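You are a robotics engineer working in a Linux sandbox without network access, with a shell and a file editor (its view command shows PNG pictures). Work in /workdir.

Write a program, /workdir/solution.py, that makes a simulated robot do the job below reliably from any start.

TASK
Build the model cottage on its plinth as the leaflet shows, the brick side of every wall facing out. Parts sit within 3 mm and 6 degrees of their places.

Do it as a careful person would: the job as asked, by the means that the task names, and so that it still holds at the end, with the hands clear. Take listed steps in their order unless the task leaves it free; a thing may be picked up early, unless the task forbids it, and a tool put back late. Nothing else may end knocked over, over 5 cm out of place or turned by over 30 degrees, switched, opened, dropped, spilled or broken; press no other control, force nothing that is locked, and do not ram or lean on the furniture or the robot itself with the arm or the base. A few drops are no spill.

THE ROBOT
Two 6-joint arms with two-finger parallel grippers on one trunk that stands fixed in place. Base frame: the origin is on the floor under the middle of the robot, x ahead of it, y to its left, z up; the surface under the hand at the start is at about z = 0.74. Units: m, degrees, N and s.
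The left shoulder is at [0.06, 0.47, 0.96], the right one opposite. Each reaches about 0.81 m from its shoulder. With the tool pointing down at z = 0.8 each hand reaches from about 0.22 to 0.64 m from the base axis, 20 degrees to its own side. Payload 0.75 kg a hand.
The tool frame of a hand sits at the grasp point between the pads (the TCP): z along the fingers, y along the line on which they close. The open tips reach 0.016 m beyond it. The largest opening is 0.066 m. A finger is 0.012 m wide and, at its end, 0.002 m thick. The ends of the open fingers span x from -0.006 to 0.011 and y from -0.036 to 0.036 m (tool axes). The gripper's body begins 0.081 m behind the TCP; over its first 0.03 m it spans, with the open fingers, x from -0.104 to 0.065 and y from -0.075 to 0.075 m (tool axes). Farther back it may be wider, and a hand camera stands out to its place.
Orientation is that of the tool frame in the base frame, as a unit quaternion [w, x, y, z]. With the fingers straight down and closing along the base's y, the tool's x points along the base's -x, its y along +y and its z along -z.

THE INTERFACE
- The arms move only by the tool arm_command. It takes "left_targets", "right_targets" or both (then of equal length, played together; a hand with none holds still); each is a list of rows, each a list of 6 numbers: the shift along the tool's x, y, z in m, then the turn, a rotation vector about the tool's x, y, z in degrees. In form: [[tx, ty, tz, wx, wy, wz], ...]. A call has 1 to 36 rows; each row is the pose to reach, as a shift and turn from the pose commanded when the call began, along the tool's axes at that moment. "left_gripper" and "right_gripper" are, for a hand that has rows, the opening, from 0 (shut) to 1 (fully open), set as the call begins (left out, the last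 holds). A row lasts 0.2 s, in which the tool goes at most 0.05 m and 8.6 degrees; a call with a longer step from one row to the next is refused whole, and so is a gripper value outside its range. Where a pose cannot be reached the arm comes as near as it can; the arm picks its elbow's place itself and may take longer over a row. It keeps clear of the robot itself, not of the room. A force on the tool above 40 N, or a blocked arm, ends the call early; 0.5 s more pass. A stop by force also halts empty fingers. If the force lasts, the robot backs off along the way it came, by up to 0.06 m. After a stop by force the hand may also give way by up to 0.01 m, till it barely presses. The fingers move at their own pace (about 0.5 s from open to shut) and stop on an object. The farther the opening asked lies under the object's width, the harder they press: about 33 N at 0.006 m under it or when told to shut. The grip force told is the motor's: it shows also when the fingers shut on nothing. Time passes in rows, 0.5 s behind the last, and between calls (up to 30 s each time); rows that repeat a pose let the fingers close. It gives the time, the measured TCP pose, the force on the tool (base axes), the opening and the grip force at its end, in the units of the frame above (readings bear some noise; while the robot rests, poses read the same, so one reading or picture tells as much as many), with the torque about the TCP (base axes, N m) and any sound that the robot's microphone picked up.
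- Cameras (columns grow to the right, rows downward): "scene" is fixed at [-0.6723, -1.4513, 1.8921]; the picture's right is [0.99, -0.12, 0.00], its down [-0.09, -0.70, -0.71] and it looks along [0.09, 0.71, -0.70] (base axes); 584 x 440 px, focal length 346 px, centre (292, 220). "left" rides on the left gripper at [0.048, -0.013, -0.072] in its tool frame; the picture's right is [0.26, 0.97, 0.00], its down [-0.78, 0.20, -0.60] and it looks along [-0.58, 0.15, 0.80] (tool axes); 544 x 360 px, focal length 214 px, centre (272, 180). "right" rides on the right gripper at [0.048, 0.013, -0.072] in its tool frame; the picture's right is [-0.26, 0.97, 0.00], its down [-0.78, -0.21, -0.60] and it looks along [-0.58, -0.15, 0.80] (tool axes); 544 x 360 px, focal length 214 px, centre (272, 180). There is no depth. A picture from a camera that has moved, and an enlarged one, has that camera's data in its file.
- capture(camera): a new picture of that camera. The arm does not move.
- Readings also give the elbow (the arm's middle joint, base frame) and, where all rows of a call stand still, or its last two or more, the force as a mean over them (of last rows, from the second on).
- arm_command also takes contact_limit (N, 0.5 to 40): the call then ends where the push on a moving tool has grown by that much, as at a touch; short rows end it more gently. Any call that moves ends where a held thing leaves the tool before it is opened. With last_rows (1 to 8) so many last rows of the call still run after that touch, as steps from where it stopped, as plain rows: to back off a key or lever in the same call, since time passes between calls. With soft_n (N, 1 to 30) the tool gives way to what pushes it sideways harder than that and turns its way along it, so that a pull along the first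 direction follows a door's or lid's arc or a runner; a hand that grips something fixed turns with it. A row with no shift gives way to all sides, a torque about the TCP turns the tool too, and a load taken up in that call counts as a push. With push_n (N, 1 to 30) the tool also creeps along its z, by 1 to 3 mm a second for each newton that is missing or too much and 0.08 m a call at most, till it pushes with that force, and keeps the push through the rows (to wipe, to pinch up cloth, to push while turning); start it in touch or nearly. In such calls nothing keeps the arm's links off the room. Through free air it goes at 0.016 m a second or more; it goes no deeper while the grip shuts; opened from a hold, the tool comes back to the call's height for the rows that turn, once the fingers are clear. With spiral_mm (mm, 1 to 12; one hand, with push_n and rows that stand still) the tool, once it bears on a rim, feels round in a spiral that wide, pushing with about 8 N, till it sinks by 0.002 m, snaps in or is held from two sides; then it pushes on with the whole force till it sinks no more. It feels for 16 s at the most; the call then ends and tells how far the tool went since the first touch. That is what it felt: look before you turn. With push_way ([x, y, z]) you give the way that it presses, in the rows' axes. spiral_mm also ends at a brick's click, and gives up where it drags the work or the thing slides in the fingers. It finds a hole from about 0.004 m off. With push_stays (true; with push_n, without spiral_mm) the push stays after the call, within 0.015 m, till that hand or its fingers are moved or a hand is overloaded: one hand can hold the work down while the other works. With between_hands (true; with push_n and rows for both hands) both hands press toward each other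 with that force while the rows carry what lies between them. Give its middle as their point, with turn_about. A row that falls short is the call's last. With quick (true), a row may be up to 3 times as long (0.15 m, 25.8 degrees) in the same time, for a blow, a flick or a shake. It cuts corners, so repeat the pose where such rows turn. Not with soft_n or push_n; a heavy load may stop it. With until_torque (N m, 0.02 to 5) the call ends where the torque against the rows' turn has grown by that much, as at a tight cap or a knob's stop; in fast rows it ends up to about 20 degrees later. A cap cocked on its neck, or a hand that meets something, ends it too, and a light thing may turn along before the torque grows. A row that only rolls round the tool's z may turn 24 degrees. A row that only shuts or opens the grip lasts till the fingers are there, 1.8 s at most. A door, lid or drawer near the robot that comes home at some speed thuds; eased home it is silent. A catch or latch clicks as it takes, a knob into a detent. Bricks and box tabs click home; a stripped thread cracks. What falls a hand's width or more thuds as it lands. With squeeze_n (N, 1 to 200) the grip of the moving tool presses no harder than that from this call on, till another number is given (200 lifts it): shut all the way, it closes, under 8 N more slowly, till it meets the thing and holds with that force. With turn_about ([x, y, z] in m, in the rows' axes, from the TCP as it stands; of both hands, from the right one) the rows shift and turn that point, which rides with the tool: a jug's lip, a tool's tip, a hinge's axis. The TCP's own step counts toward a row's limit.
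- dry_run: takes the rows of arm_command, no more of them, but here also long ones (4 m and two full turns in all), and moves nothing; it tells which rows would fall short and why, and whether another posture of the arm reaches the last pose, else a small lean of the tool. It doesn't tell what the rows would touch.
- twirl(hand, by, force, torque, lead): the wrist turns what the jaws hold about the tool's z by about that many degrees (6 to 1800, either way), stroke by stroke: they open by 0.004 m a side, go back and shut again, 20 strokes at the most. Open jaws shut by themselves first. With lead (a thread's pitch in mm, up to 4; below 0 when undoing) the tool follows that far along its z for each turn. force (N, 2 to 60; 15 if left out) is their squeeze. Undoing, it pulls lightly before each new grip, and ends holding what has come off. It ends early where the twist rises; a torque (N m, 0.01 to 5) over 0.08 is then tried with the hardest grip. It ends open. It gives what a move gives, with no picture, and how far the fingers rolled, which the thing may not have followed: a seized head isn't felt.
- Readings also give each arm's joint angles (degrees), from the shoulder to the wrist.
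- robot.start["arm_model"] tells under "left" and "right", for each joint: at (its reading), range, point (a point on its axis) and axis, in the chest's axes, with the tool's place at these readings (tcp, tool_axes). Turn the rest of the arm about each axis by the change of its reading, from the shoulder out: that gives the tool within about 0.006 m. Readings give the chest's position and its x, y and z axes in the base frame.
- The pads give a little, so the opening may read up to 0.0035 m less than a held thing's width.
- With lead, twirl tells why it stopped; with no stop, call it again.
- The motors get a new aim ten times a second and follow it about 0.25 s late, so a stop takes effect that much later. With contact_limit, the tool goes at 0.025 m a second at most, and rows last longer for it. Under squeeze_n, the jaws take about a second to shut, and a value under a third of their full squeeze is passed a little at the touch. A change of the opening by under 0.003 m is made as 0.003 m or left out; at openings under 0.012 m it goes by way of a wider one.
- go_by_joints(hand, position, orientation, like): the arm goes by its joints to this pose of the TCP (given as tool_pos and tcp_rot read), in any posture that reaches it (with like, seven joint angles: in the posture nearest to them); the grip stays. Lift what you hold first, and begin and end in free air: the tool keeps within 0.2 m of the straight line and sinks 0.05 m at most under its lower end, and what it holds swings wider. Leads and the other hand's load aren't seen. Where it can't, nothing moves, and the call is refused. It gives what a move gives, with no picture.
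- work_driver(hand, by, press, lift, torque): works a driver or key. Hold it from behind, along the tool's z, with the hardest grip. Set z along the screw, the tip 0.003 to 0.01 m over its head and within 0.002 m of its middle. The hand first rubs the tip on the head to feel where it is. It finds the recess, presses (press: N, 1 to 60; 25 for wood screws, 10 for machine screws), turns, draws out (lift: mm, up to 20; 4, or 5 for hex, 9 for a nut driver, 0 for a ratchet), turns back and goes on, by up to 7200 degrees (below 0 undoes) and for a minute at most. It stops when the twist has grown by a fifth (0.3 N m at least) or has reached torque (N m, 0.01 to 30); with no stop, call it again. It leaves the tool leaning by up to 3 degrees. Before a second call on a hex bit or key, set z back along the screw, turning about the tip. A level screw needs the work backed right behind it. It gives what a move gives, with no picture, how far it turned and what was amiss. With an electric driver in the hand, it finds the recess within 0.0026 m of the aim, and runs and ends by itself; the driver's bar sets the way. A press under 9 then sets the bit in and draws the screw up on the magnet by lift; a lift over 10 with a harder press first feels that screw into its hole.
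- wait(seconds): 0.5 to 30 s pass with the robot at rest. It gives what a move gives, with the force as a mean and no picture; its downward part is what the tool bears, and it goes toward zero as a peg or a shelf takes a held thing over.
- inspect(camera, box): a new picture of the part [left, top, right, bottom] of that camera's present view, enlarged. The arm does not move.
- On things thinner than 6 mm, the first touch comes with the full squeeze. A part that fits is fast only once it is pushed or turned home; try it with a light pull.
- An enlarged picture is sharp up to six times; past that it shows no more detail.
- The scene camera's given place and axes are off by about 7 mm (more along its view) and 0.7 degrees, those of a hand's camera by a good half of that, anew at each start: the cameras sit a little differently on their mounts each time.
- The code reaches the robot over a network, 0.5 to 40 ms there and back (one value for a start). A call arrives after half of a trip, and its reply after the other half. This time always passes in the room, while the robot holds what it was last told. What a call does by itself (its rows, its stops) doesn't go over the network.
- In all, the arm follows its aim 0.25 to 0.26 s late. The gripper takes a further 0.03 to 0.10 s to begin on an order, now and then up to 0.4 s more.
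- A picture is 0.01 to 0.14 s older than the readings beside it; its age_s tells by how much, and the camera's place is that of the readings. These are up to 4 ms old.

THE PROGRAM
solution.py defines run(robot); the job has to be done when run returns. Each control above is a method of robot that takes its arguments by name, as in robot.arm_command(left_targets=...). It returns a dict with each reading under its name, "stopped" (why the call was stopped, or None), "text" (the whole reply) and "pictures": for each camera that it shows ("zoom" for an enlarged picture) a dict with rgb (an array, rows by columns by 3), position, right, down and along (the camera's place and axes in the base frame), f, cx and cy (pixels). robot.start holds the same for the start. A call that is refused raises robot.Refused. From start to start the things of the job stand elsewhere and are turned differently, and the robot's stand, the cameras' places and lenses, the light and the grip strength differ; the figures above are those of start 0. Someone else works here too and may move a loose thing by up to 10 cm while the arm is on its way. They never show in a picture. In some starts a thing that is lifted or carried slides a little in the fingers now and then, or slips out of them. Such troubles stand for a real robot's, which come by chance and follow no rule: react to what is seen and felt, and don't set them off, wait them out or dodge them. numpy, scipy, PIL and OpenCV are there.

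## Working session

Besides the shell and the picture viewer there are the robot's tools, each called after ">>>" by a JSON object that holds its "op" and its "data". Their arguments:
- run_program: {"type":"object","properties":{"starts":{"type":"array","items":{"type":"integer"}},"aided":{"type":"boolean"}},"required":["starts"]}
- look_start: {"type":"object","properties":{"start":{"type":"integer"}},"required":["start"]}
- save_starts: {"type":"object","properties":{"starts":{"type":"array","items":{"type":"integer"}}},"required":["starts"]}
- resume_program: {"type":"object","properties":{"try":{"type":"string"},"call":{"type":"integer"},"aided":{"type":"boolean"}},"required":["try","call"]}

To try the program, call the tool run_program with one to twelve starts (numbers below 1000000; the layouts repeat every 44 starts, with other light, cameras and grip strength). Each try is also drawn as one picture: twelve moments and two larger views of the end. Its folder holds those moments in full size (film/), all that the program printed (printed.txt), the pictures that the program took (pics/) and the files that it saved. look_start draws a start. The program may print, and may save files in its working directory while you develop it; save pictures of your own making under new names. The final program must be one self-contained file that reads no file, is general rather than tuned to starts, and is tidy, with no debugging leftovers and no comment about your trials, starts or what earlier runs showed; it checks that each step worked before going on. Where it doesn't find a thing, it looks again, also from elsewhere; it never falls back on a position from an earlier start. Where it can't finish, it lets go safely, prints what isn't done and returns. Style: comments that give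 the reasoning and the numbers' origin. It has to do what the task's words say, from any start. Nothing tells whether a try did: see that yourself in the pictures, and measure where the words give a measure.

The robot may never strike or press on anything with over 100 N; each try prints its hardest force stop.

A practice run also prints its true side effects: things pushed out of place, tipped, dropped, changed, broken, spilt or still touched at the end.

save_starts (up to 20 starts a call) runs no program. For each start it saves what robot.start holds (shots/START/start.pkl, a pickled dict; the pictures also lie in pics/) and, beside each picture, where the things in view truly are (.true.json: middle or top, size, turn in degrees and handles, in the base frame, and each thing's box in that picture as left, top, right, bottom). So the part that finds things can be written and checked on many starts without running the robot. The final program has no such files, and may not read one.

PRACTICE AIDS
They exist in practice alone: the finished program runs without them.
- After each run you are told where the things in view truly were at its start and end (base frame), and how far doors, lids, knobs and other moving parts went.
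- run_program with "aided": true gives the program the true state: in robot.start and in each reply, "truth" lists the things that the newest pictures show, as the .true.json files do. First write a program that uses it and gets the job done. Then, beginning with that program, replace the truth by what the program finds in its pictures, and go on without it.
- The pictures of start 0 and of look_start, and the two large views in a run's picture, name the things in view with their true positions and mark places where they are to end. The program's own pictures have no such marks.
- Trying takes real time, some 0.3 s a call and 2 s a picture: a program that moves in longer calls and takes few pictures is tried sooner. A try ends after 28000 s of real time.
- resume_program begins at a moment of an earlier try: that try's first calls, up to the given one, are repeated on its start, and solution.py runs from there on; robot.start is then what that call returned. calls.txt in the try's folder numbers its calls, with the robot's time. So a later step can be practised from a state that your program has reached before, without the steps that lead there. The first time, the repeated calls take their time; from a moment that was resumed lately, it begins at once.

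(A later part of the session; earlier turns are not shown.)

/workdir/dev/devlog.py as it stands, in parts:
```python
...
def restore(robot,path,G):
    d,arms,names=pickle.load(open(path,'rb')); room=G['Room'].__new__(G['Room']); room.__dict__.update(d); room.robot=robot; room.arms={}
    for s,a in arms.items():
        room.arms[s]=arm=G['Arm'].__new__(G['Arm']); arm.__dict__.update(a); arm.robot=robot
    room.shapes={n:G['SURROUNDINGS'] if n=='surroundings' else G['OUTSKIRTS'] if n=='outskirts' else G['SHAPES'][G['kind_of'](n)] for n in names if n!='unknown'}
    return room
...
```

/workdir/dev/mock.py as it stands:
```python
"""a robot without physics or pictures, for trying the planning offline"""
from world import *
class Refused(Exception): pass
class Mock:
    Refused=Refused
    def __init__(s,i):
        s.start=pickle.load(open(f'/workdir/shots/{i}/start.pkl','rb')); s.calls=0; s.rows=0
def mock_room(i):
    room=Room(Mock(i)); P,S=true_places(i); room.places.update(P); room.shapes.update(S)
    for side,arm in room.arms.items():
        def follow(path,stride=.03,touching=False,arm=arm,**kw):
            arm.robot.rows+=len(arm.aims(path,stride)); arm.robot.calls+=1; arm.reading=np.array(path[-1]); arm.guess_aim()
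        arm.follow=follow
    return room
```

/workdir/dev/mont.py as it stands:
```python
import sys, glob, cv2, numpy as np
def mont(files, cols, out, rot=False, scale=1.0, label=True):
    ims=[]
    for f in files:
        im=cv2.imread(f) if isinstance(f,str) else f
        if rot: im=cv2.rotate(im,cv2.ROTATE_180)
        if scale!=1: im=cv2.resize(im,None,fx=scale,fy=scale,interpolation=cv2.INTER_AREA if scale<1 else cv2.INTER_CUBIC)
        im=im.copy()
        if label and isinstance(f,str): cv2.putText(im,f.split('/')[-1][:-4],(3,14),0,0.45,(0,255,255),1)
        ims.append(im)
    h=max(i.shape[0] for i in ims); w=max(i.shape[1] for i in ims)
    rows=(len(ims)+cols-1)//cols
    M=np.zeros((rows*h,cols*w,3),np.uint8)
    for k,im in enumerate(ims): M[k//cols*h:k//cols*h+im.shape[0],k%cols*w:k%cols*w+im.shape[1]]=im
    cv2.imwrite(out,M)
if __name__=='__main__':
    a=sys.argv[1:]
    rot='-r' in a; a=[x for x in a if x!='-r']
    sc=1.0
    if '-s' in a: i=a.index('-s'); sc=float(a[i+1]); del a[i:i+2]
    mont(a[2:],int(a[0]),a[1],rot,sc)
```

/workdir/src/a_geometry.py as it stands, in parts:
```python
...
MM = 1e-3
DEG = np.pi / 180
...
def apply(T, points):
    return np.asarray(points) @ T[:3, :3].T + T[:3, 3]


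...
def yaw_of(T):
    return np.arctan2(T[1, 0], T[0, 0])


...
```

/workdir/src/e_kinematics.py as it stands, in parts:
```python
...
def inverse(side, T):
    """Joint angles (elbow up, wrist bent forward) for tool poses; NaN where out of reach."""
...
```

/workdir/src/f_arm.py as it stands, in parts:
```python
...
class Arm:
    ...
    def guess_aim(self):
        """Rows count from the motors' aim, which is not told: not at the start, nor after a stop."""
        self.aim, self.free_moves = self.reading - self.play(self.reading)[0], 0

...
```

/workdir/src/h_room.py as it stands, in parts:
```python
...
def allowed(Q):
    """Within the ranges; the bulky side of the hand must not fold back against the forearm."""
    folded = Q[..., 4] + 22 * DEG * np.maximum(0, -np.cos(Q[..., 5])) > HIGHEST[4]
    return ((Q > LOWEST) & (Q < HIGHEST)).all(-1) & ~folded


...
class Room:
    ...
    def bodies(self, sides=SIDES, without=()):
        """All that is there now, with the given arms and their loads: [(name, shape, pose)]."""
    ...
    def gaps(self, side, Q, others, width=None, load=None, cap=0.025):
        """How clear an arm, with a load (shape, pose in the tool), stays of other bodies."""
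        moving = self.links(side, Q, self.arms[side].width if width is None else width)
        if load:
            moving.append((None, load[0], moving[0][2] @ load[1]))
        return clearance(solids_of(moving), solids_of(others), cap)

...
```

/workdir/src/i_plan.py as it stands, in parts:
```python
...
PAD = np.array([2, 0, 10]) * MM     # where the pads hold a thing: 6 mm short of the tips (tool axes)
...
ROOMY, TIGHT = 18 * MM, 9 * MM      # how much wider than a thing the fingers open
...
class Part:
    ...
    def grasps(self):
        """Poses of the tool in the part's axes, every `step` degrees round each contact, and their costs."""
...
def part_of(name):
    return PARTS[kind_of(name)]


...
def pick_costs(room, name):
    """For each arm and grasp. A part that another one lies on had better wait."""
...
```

View /tmp/b.png

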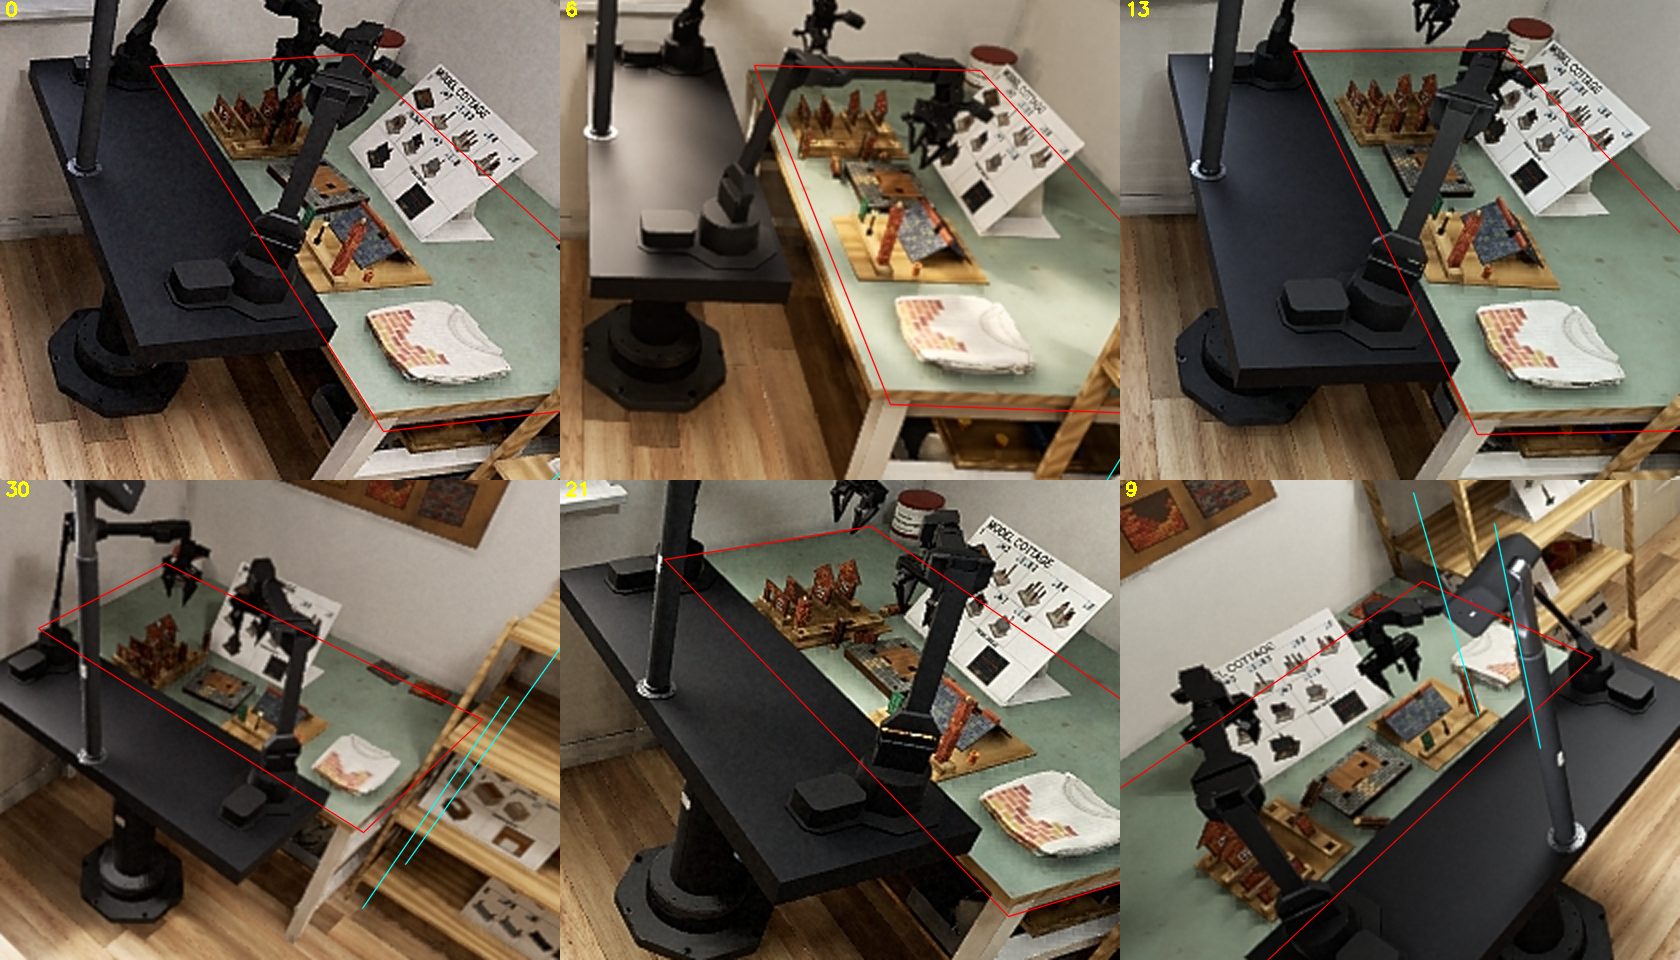

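```bash
cd /workdir/runs; grep -B3 "hover roof" 026_start6/log.txt 026_start13/log.txt | cut -c1-260; grep -B3 -A12 "hover pier 3" 026_start40/log.txt | cut -c1-240 | head -40; grep "likeliest\|views" 026_start40/log.txt | head -24
```

```text
026_start6/log.txt-[2081  288]    doubt 0.92
026_start6/log.txt-[2095  291]   fit109 roof [('r', 0.66, 96), ('1', 0.62, 102), ('1', 0.55, 76), ('l', 0.48, 158)] {'plinth': 0.65, 'stack': 0.52, 'second ': 0.73} moved [-1.77  0.63 -0.22 -0.81 -1.39  0.73]
026_start6/log.txt-[2095  291]    doubt 0.53
026_start6/log.txt:[2095  291] hover roof lean [-0.18 -4.96  0.  ] [-1.91  0.37  0.19  0.79  4.2   1.98]
--
026_start6/log.txt-[2127  295]    doubt 0.65
026_start6/log.txt-[2135  297]   fit112 roof [('r', 0.74, 95), ('1', 0.53, 159), ('1', 0.0, 0), ('l', 0.43, 138)] {'plinth': 0.64, 'stack': 0.49, 'second ': 0.7} moved [-1.97 -0.94 -0.34  1.8  -2.13  1.37]
026_start6/log.txt-[2135  297]    doubt 0.93
026_start6/log.txt:[2135  297] hover roof lean [-0.94 -1.05  0.  ] [-1.24 -1.54 -0.79  1.87 -5.01  0.63]
--
026_start13/log.txt-[1453  198] checkpoint 409 holding roof
026_start13/log.txt-[1479  202]   fit83 roof [('r', 0.75, 92), ('l', 0.67, 188)] {'plinth': 0.77, 'stack': 0.61, 'second ': 0.78} moved [-0.21  0.45 -0.29 -2.05 -0.74 -2.04]
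026_start13/log.txt-[1479  202]    doubt 0.39
026_start13/log.txt:[1479  202] hover roof lean [-0.38 -2.4   0.  ] [ 0.08  0.75 -0.05 -2.44  2.38 -1.47]
[ 695  103] checkpoint 204 holding pier 3
[ 722  105]   fit25 pier 3 [('r', 0.55, 149), ('l', 0.52, 204)] {'plinth': 0.73, 'door': 0.68, 'stack': 0.64, 'pier 2': 0.53} moved [-0.14  0.89  1.21 -1.65 -0.55 -1.81]
[ 722  105]    doubt 0.28
[ 722  105] hover pier 3 lean [0. 0. 0.] [-0.37  1.06  0.57 -5.49 -1.86 -8.41]
[ 727  107]   fit26 pier 3 [('r', 0.52, 147), ('l', 0.53, 199)] {'plinth': 0.75, 'door': 0.69, 'stack': 0.63, 'pier 2': 0.59} moved [ 0.14  0.8  -0.02 -0.71 -0.12 -0.41]
[ 727  107]    doubt 0.3
[ 727  107] hover pier 3 lean [0. 0. 0.] [ 0.42  0.65 -0.63 -0.03 -0.15  0.01]
[ 733  107]   press 1 7 [ 0.46 -0.05 -0.14 -0.28  2.03  5.97] [-3.9 -0.8 10.1]
[ 741  107]   press 2 7 [ 0.15  0.65  0.05 -1.16  1.65 -2.23] [-0.6  0.2  1. ]
[ 743  107]   press 1 0 [ 0.19  0.63 -0.04 -1.34  1.29  1.47] [-2.7 -0.5  6.1]
[ 743  107] seat 0.0 [ 0.19  0.63 -0.04 -1.34  1.29  0.97] [-2.7 -0.5  6.1]
[ 748  108]   fit27 pier 3 [('r', 0.49, 164), ('l', 0.49, 220)] {'plinth': 0.75, 'stack': 0.62, 'door': 0.67, 'pier 2': 0.57} moved [-0.11 -0.04  0.3  -0.65 -0.43  0.36]
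[ 748  108]    doubt 0.2
[ 748  108] judge pier 3 True [-0.11 -0.04  0.23 -0.64 -0.18  0.36]
[ 748  108] checkpoint 220 before pier 4
[ 748  108] TROUBLE no arm can both take the pier 4 and build it in
[ 748  108] checkpoint 220 trouble
[ 790  113]   fit28 plinth [('1', 0.63, 241), ('1', 0.74, 250), ('1', 0.79, 250), ('1', 0.74, 250)] {'door': 0.72, 'stack': 0.63, 'pier 1': 0.64, 'pier 2': 0.65, 'pier 3': 0.6} moved [ 0.   -0.   -0.26 -0.4  -0.19 -0.04]
[ 791  114]   fit29 door [('1', 0.64, 83), ('1', 0.8, 83), ('1', 0.75, 83), ('1', 0.72, 63)] {'plinth': 0.74} moved [-0.05  0.17  0.25 -0.25  0.04 -0.24]
[ 278   43]   likeliest pier 1 [0.42 0.1  0.77] ['0.66/900/127', '0.53/901/53', '0.62/878/30', '0.52/879/22']
[ 278   43]   views 3
[ 313   47]   likeliest pier 1 [0.42 0.1  0.77] ['0.60/486/47', '0.41/507/24', '0.40/481/18', '0.46/444/6']
[ 313   47]   views 4
[ 324   58]   likeliest pier 2 [0.34 0.   0.75] ['0.72/953/182', '0.60/969/136', '0.56/1025/102', '0.65/982/75']
[ 324   58]   views 5
[ 359   60]   likeliest pier 2 [0.34 0.   0.75] ['0.75/558/112', '0.52/565/71', '0.62/578/49', '0.53/679/42']
[ 359   60]   views 6
[ 368   70]   likeliest pier 3 [0.5  0.07 0.76] ['0.66/1134/141', '0.61/1203/135', '0.49/1082/125', '0.57/1192/89']
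[ 368   70]   views 7
[ 403   73]   likeliest pier 3 [0.5  0.07 0.76] ['0.55/630/71', '0.57/684/66', '0.37/671/24', '0.38/663/33']
[ 403   73]   views 8
[ 416   85]   likeliest pier 4 [0.64 0.14 0.75] ['0.69/482/141', '0.61/534/103', '0.59/457/92', '0.72/358/66']
[ 416   85]   views 9
[ 447   88]   likeliest pier 4 [0.63 0.14 0.75] ['0.67/696/125', '0.42/711/74', '0.48/656/35', '0.43/739/54']
[ 447   88]   views 10
```

```bash
cd /workdir/runs; python ../dev/mont.py 1 /tmp/a.png 026_start40/fits/008.jpg 026_start40/fits/025.jpg 026_start13/fits/083.jpg; python ../dev/mont.py 1 /tmp/b.png -s 0.75 026_start6/fits/109.jpg 026_start6/fits/112.jpg 026_start6/fits/113.jpg;  awk '/hover roof/{p=1} p' 026_start6/log.txt | cut -c1-250 | sed -n '14,36p'
```

```text
[2159  297]   press None 0 [ 0.36  0.06 -0.16  0.06  0.22  3.03] [5.3 1.  7.1]
[2159  297] seat 0.0 [ 0.36  0.06 -0.16  0.06  0.22  2.53] [5.3 1.  7.1]
[2170  300]   fit113 roof [('r', 0.73, 162), ('l', 0.59, 166)] {'plinth': 0.64, 'stack': 0.64, 'second ': 0.0, 'first g': 0.61, 'doorway': 0.0} moved [ 0.16  0.08  0.15 -0.93 -0.56 -0.56]
[2170  300]    doubt 0.46
[2170  300] judge roof False [ 0.16  0.08  0.1  -1.86 -1.38 -0.56]
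[2170  300] TROUBLE the roof does not sit right
[2170  300] checkpoint 578 trouble
[2224  309]   fit114 plinth [('1', 0.68, 250), ('1', 0.57, 186), ('1', 0.71, 240), ('1', 0.78, 109)] {'door': 0.75, 'stack': 0.39, 'pier 1': 0.56, 'pier 2': 0.55, 'pier 3': 0.51, 'pier 4': 0.57, 'first g': 0.6, 'second ': 0.59, 'doorway': 0.59, 'weat
[2225  309]   fit115 door [('1', 0.45, 4), ('1', 0.0, 0), ('1', 0.0, 0), ('1', 0.82, 33)] {'plinth': 0.67} moved [-0.18 -0.76 -0.27  0.33  0.81  0.  ]
[2226  311]   fit116 stack [('1', 0.45, 120), ('1', 0.56, 93), ('1', 0.66, 92), ('1', 0.61, 105)] {'plinth': 0.68} moved [ 0.37 -0.27 -0.72  0.23  0.85  0.8 ]
[2226  311] judge stack True [ 0.35 -0.27 -0.73  0.05  0.74  0.89]
[2227  312]   fit117 pier 1 [('1', 0.52, 78), ('1', 0.59, 132), ('1', 0.0, 0), ('1', 0.0, 0)] {'plinth': 0.67} moved [ 0.12 -0.45  1.81 -0.62 -0.89 -0.11]
[2227  312] judge pier 1 True [ 0.1  -0.45  1.79 -0.67 -1.1  -0.07]
[2228  313]   fit118 pier 2 [('1', 0.57, 42), ('1', 0.0, 0), ('1', 0.58, 124), ('1', 0.51, 93)] {'plinth': 0.67} moved [-0.31 -0.5  -1.29  0.43 -0.21  0.17]
[2228  313] judge pier 2 True [-0.33 -0.5  -1.31  0.34 -0.35  0.28]
[2229  314]   fit119 pier 3 [('1', 0.37, 124), ('1', 0.62, 151), ('1', 0.0, 0), ('1', 0.55, 91)] {'plinth': 0.68} moved [ 0.46 -0.1   0.59 -0.05  0.12 -0.17]
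[2229  314] judge pier 3 True [ 0.45 -0.11  0.58 -0.1   0.01 -0.11]
[2231  315]   fit120 pier 4 [('1', 0.0, 0), ('1', 0.0, 0), ('1', 0.53, 149), ('1', 0.0, 0)] {'plinth': 0.68} moved [ 0.46 -2.21 -0.21 -0.73 -3.37 -3.51]
[2231  315] judge pier 4 False [ 0.45 -2.22 -0.21 -0.81 -3.53 -3.41]
[2232  316]   fit121 first gable [('1', 0.59, 57), ('1', 0.61, 236), ('1', 0.0, 0), ('1', 0.0, 0)] {'plinth': 0.69} moved [ 0.79 -0.66  0.7  -0.87  1.03  1.02]
[2232  316] judge first gable True [ 0.78 -0.67  0.7  -0.93  0.9   1.08]
[2233  317]   fit122 second gable [('1', 0.0, 0), ('1', 0.0, 0), ('1', 0.59, 201), ('1', 0.0, 0)] {'plinth': 0.68} moved [-0.43  1.04  0.73 -1.11 -0.34  0.12]
[2233  317] judge second gable True [-0.45  1.04  0.73 -1.19 -0.45  0.21]
```

View /tmp/a.png

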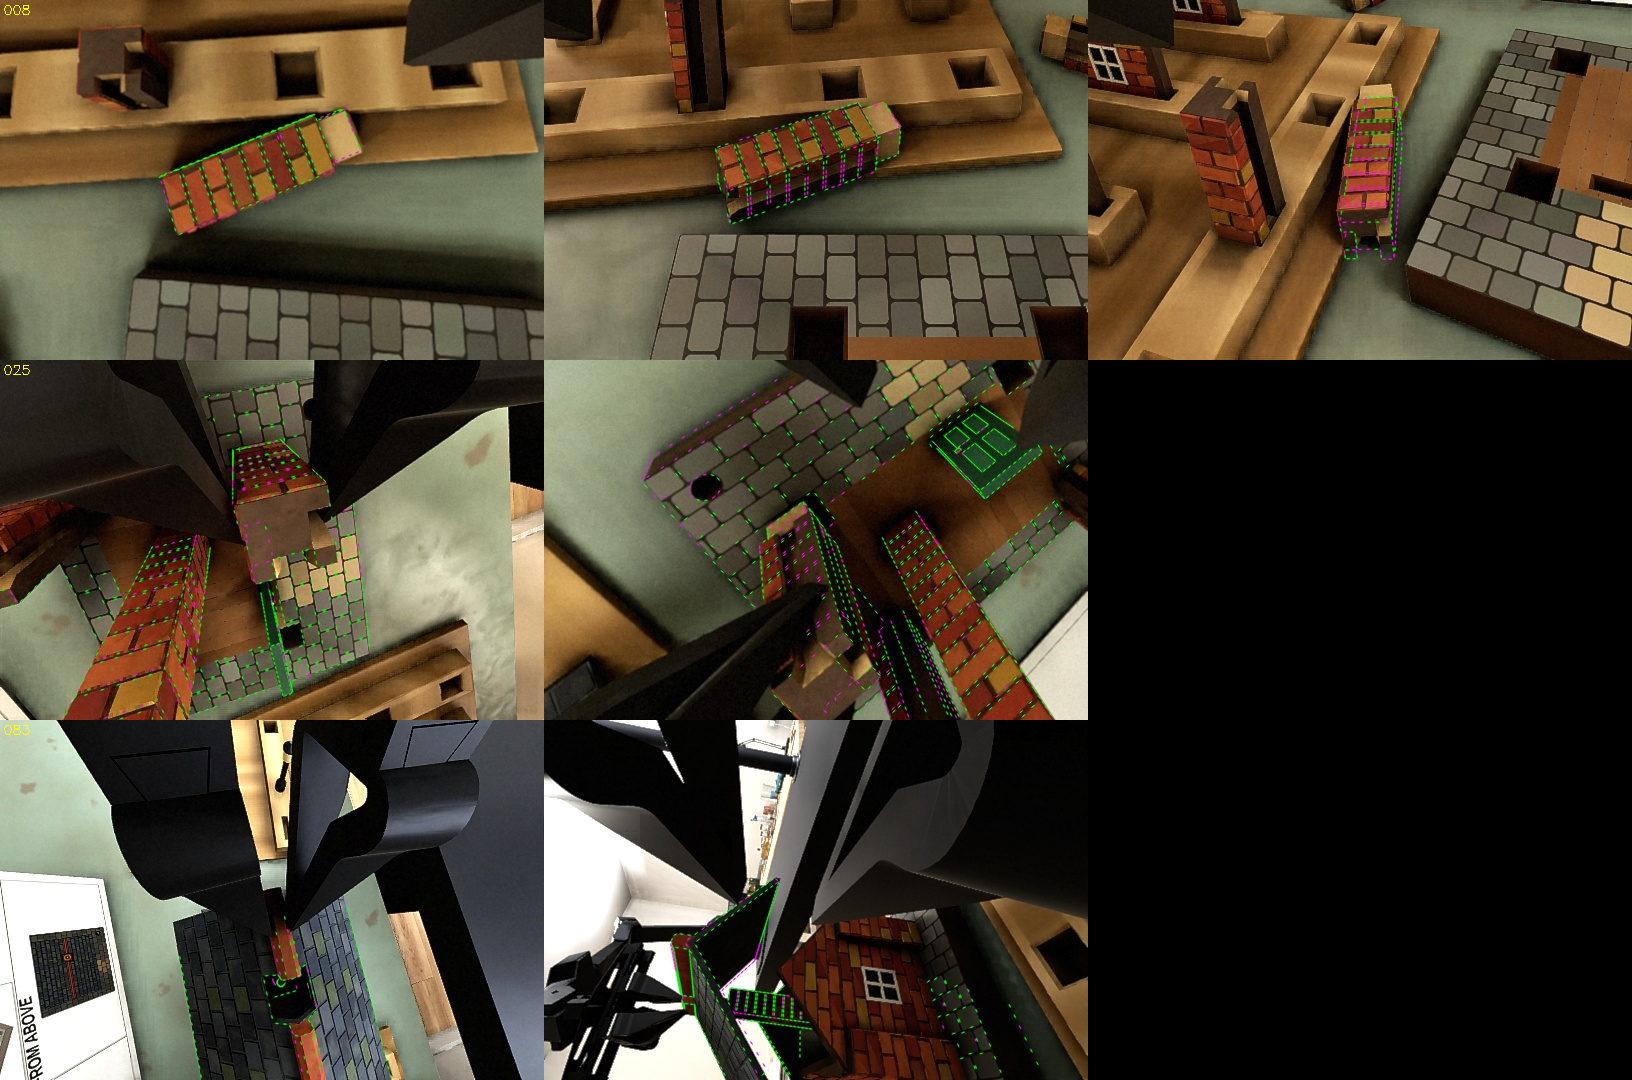

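View /tmp/b.png

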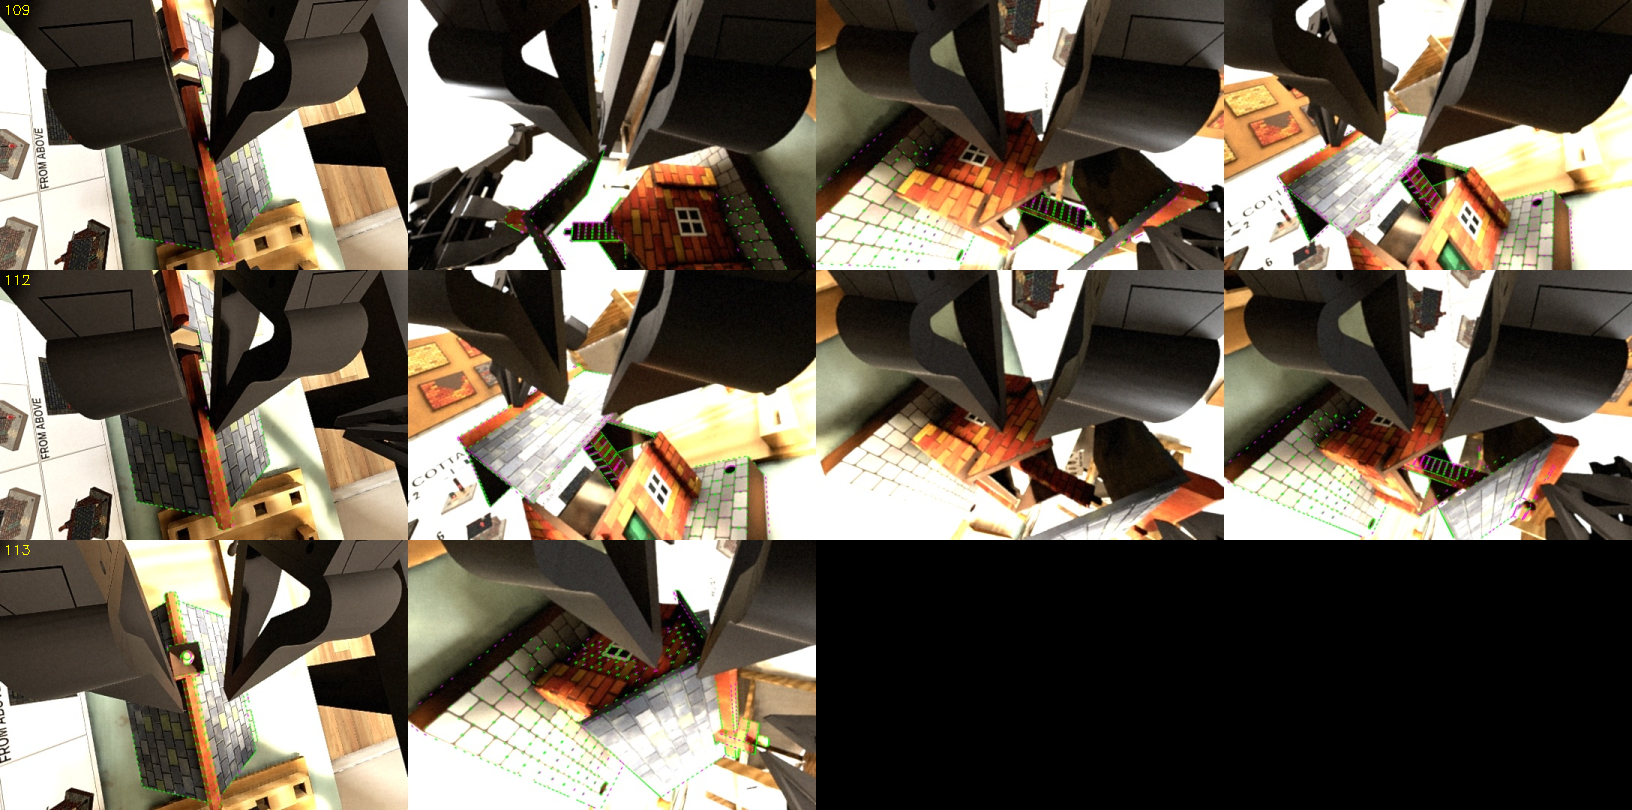

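```bash
cd /workdir/dev; df -h /workdir | tail -1; du -sh ../runs; cat > cp.py <<'E'
from mock import *
import m_main
from m_main import *
def load_cp(path,start=0):
    room=restore(Mock(start%44),path,vars(m_main))
    for side,arm in room.arms.items():
        def follow(path,stride=.03,touching=False,arm=arm,**kw):
            arm.reading=np.array(path[-1])-arm.offsets; arm.guess_aim()
        arm.follow=follow
    return room
E
cat > t43.py <<'E'
from cp import *
room=load_cp('/workdir/runs/026_start40/cp/220.pkl',40)
print({n:(T[:3,3].round(3),round(yaw_of(T)/DEG,1)) for n,T in room.places.items() if n in('leaflet','outskirts','pier 4','wall board','plinth')})
n='pier 4'; part=part_of(n); G=part.grasps[0]; tools=room.places[n]@G
Q=inverse('left',tools); ok=allowed(Q); print('reach',ok.sum(),'finite',np.isfinite(Q).all(1).sum())
for k in np.flatnonzero(ok)[:60]:
    o=room.bodies((),[n]); 
    g={b[0][:7]:round(room.gaps('left',Q[k:k+1],[b],part.width+TIGHT)[0]/MM,1) for b in o}
    print((apply(G[k],PAD)/MM).round(),tools[k,:3,2],tools[k,:3,1],(Q[k]/DEG).round(),{a:b for a,b in g.items() if b<5})
print(pick_costs(room,n).min(1))
E
OMP_NUM_THREADS=1 python t43.py | cut -c1-220; grep -A2 "fit. leaflet" ../runs/026*/log.txt | grep leaflet | cut -c1-250
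```

```text
/dev/vda        252G  2.8G   79G   4% /
1.2G	../runs
{'plinth': (array([ 0.49, -0.09,  0.77]), -96.2), 'wall board': (array([0.46, 0.18, 0.74]), -90.0), 'outskirts': (array([ 0.45, -0.09,  0.74]), 0.0), 'leaflet': (array([ 0.75, -0.14,  0.74]), -90.4), 'pier 4': (array([0.
reach 4 finite 78
[ 0.  0. 48.] [ 0.6  -0.39 -0.7 ] [ 0.53  0.85 -0.02] [-30.  65.  52.  -8.  18.   8.] {'surroun': 3.3, 'second ': 0.5}
[ 0.  0. 30.] [ 0.5  -0.33 -0.8 ] [ 0.53  0.85 -0.02] [-30.  64.  49.  -5.  31.   5.] {'surroun': 3.2}
[ 0.  0. 10.] [ 0.5  -0.33 -0.8 ] [ 0.53  0.85 -0.02] [-30.  59.  59.  -5.  25.   6.] {'surroun': 3.0, 'second ': -2.1}
[ 0.  0. 10.] [ 0.38 -0.26 -0.89] [ 0.53  0.85 -0.02] [-30.  64.  44.  -3.  44.   4.] {'surroun': 3.2, 'second ': 3.9}
[inf inf]
../runs/026_start13/log.txt:[ 191   29]   fit1 leaflet [('1', 0.58, 84), ('1', 0.39, 129), ('1', 0.39, 126)] {'plinth': 0.66, 'wall bo': 0.64, 'roof bo': 0.78} moved [-0.12 -0.2  -0.14  3.47  1.8  -2.54]
../runs/026_start13/log.txt:[ 192   29]   fit2 leaflet [('1', 0.65, 86), ('1', 0.59, 130), ('1', 0.57, 130)] {'plinth': 0.68, 'wall bo': 0.6, 'roof bo': 0.77} moved [ -0.01  -3.95  -0.22   5.59   9.38 -12.78]
../runs/026_start30/log.txt:[ 187   29]   fit1 leaflet [('1', 0.45, 77), ('1', 0.39, 135), ('1', 0.46, 133)] {'plinth': 0.7, 'wall bo': 0.69, 'roof bo': 0.78} moved [-0.6  -0.25  0.41  1.35  3.31  0.93]
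../runs/026_start30/log.txt:[ 188   30]   fit2 leaflet [('1', 0.68, 83), ('1', 0.39, 134), ('1', 0.62, 136)] {'plinth': 0.7, 'wall bo': 0.58, 'roof bo': 0.75} moved [-1.07 -2.43  0.32  3.34  2.58 -7.98]
../runs/026_start40/log.txt:[ 211   32]   fit1 leaflet [('1', 0.33, 116), ('1', 0.36, 147), ('1', 0.52, 93)] {'plinth': 0.72, 'wall bo': 0.72, 'roof bo': 0.82} moved [-0.21  0.87 -0.71 14.73 11.98 -1.36]
../runs/026_start40/log.txt:[ 212   33]   fit2 leaflet [('1', 0.33, 107), ('1', 0.46, 138), ('1', 0.68, 98)] {'plinth': 0.7, 'wall bo': 0.73, 'roof bo': 0.78} moved [ -0.16   2.14  -0.42  10.79 -52.22   1.14]
../runs/026_start6/log.txt:[ 214   37]   fit1 leaflet [('1', 0.36, 134), ('1', 0.43, 121), ('1', 0.46, 105)] {'plinth': 0.71, 'wall bo': 0.65, 'roof bo': 0.85} moved [-0.34  0.58 -1.73 10.24 -8.68 -3.01]
../runs/026_start6/log.txt:[ 215   38]   fit2 leaflet [('1', 0.44, 128), ('1', 0.58, 108), ('1', 0.59, 103)] {'plinth': 0.7, 'wall bo': 0.66, 'roof bo': 0.85} moved [-0.2  -4.68 -1.9  -9.06 -2.31 -6.95]
```

```bash
cd /workdir; wc -l src/*; ls dev; cat dev/make.py; cat dev/ed.py; cat src/head.txt
```

```text
      0 src/__pycache__
    174 src/a_geometry.py
    113 src/b_shape.py
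    293 src/c_kit.py
     39 src/c_robot.py
    281 src/d_fit.py
     71 src/e_kinematics.py
    166 src/f_arm.py
     53 src/g_plinth.py
    225 src/h_room.py
      8 src/head.txt
    237 src/i_plan.py
    164 src/j_look.py
    237 src/j_search.py
    189 src/k_survey.py
    155 src/l_build.py
    116 src/m_main.py
   2521 total
__pycache__
base.py
cp.py
devlog.py
ed.py
log.txt
make.py
mock.py
mont.py
plinth_tex.png
sol_build_dev.py
sv.py
sv2.py
t1.py
t10.py
t11.py
t12.py
t13.py
t14.py
t15.py
t16.py
t17.py
t18.py
t19.py
t2.py
t20.py
t21.py
t22.py
t23.py
t24.py
t25.py
t26.py
t27.py
t28.py
t29.py
t3.py
t30.py
t31.py
t32.py
t33.py
t34.py
t35.py
t36.py
t37.py
t38.py
t39.py
t4.py
t40.py
t41.py
t42.py
t43.py
t5.py
t6.py
t7.py
t8.py
t9.py
truth.py
util.py
world.py
"""concatenates src into solution.py; 'dev' keeps the logging"""
import sys,glob,re
dev='dev' in sys.argv
out=[]
for f in sorted(glob.glob('/workdir/src/?_*.py')):
    pass
order='a_geometry b_shape c_kit c_robot d_fit e_kinematics f_arm g_plinth h_room i_plan j_look j_search k_survey l_build m_main'.split()
for n in order:
    L=open(f'/workdir/src/{n}.py').read().split('\n')
    L=[l for l in L if not(l.endswith('# DEV') and (l.startswith('from ') or not dev))]
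    out.append('\n'.join(L).strip('\n'))
head=open('/workdir/src/head.txt').read()
if dev: head+="import sys; sys.path[:0]=['/workdir/dev','/workdir/src']\nfrom devlog import *\n"
open(sys.argv[2] if len(sys.argv)>2 else '/workdir/solution.py','w').write(head+'\n\n\n'.join(out)+'\n')
def sub(p,a,b):
    p='/workdir/src/'+p; s=open(p).read(); assert s.count(a)>=1,(p,a); open(p,'w').write(s.replace(a,b))
def cut(p,a,b,new):
    p='/workdir/src/'+p; s=open(p).read(); i=s.index(a); j=s.index(b,i) if b else len(s); open(p,'w').write(s[:i]+new+s[j:])
"""Builds the model cottage on its plinth, in the order of the leaflet.

The arms are soft and their readings are degrees off, so everything rests on the hands' cameras:
models of the parts are fitted to the edges in their pictures. The plinth first serves to calibrate
the arms. Then each part is measured before it is gripped, again over its place (with the other hand
watching from the side), and once more when it has been let go. After any trouble the robot draws
back, looks the whole kit over, searches for what is missing and goes on from there.
"""wc: src/__pycache__: Is a directory
```

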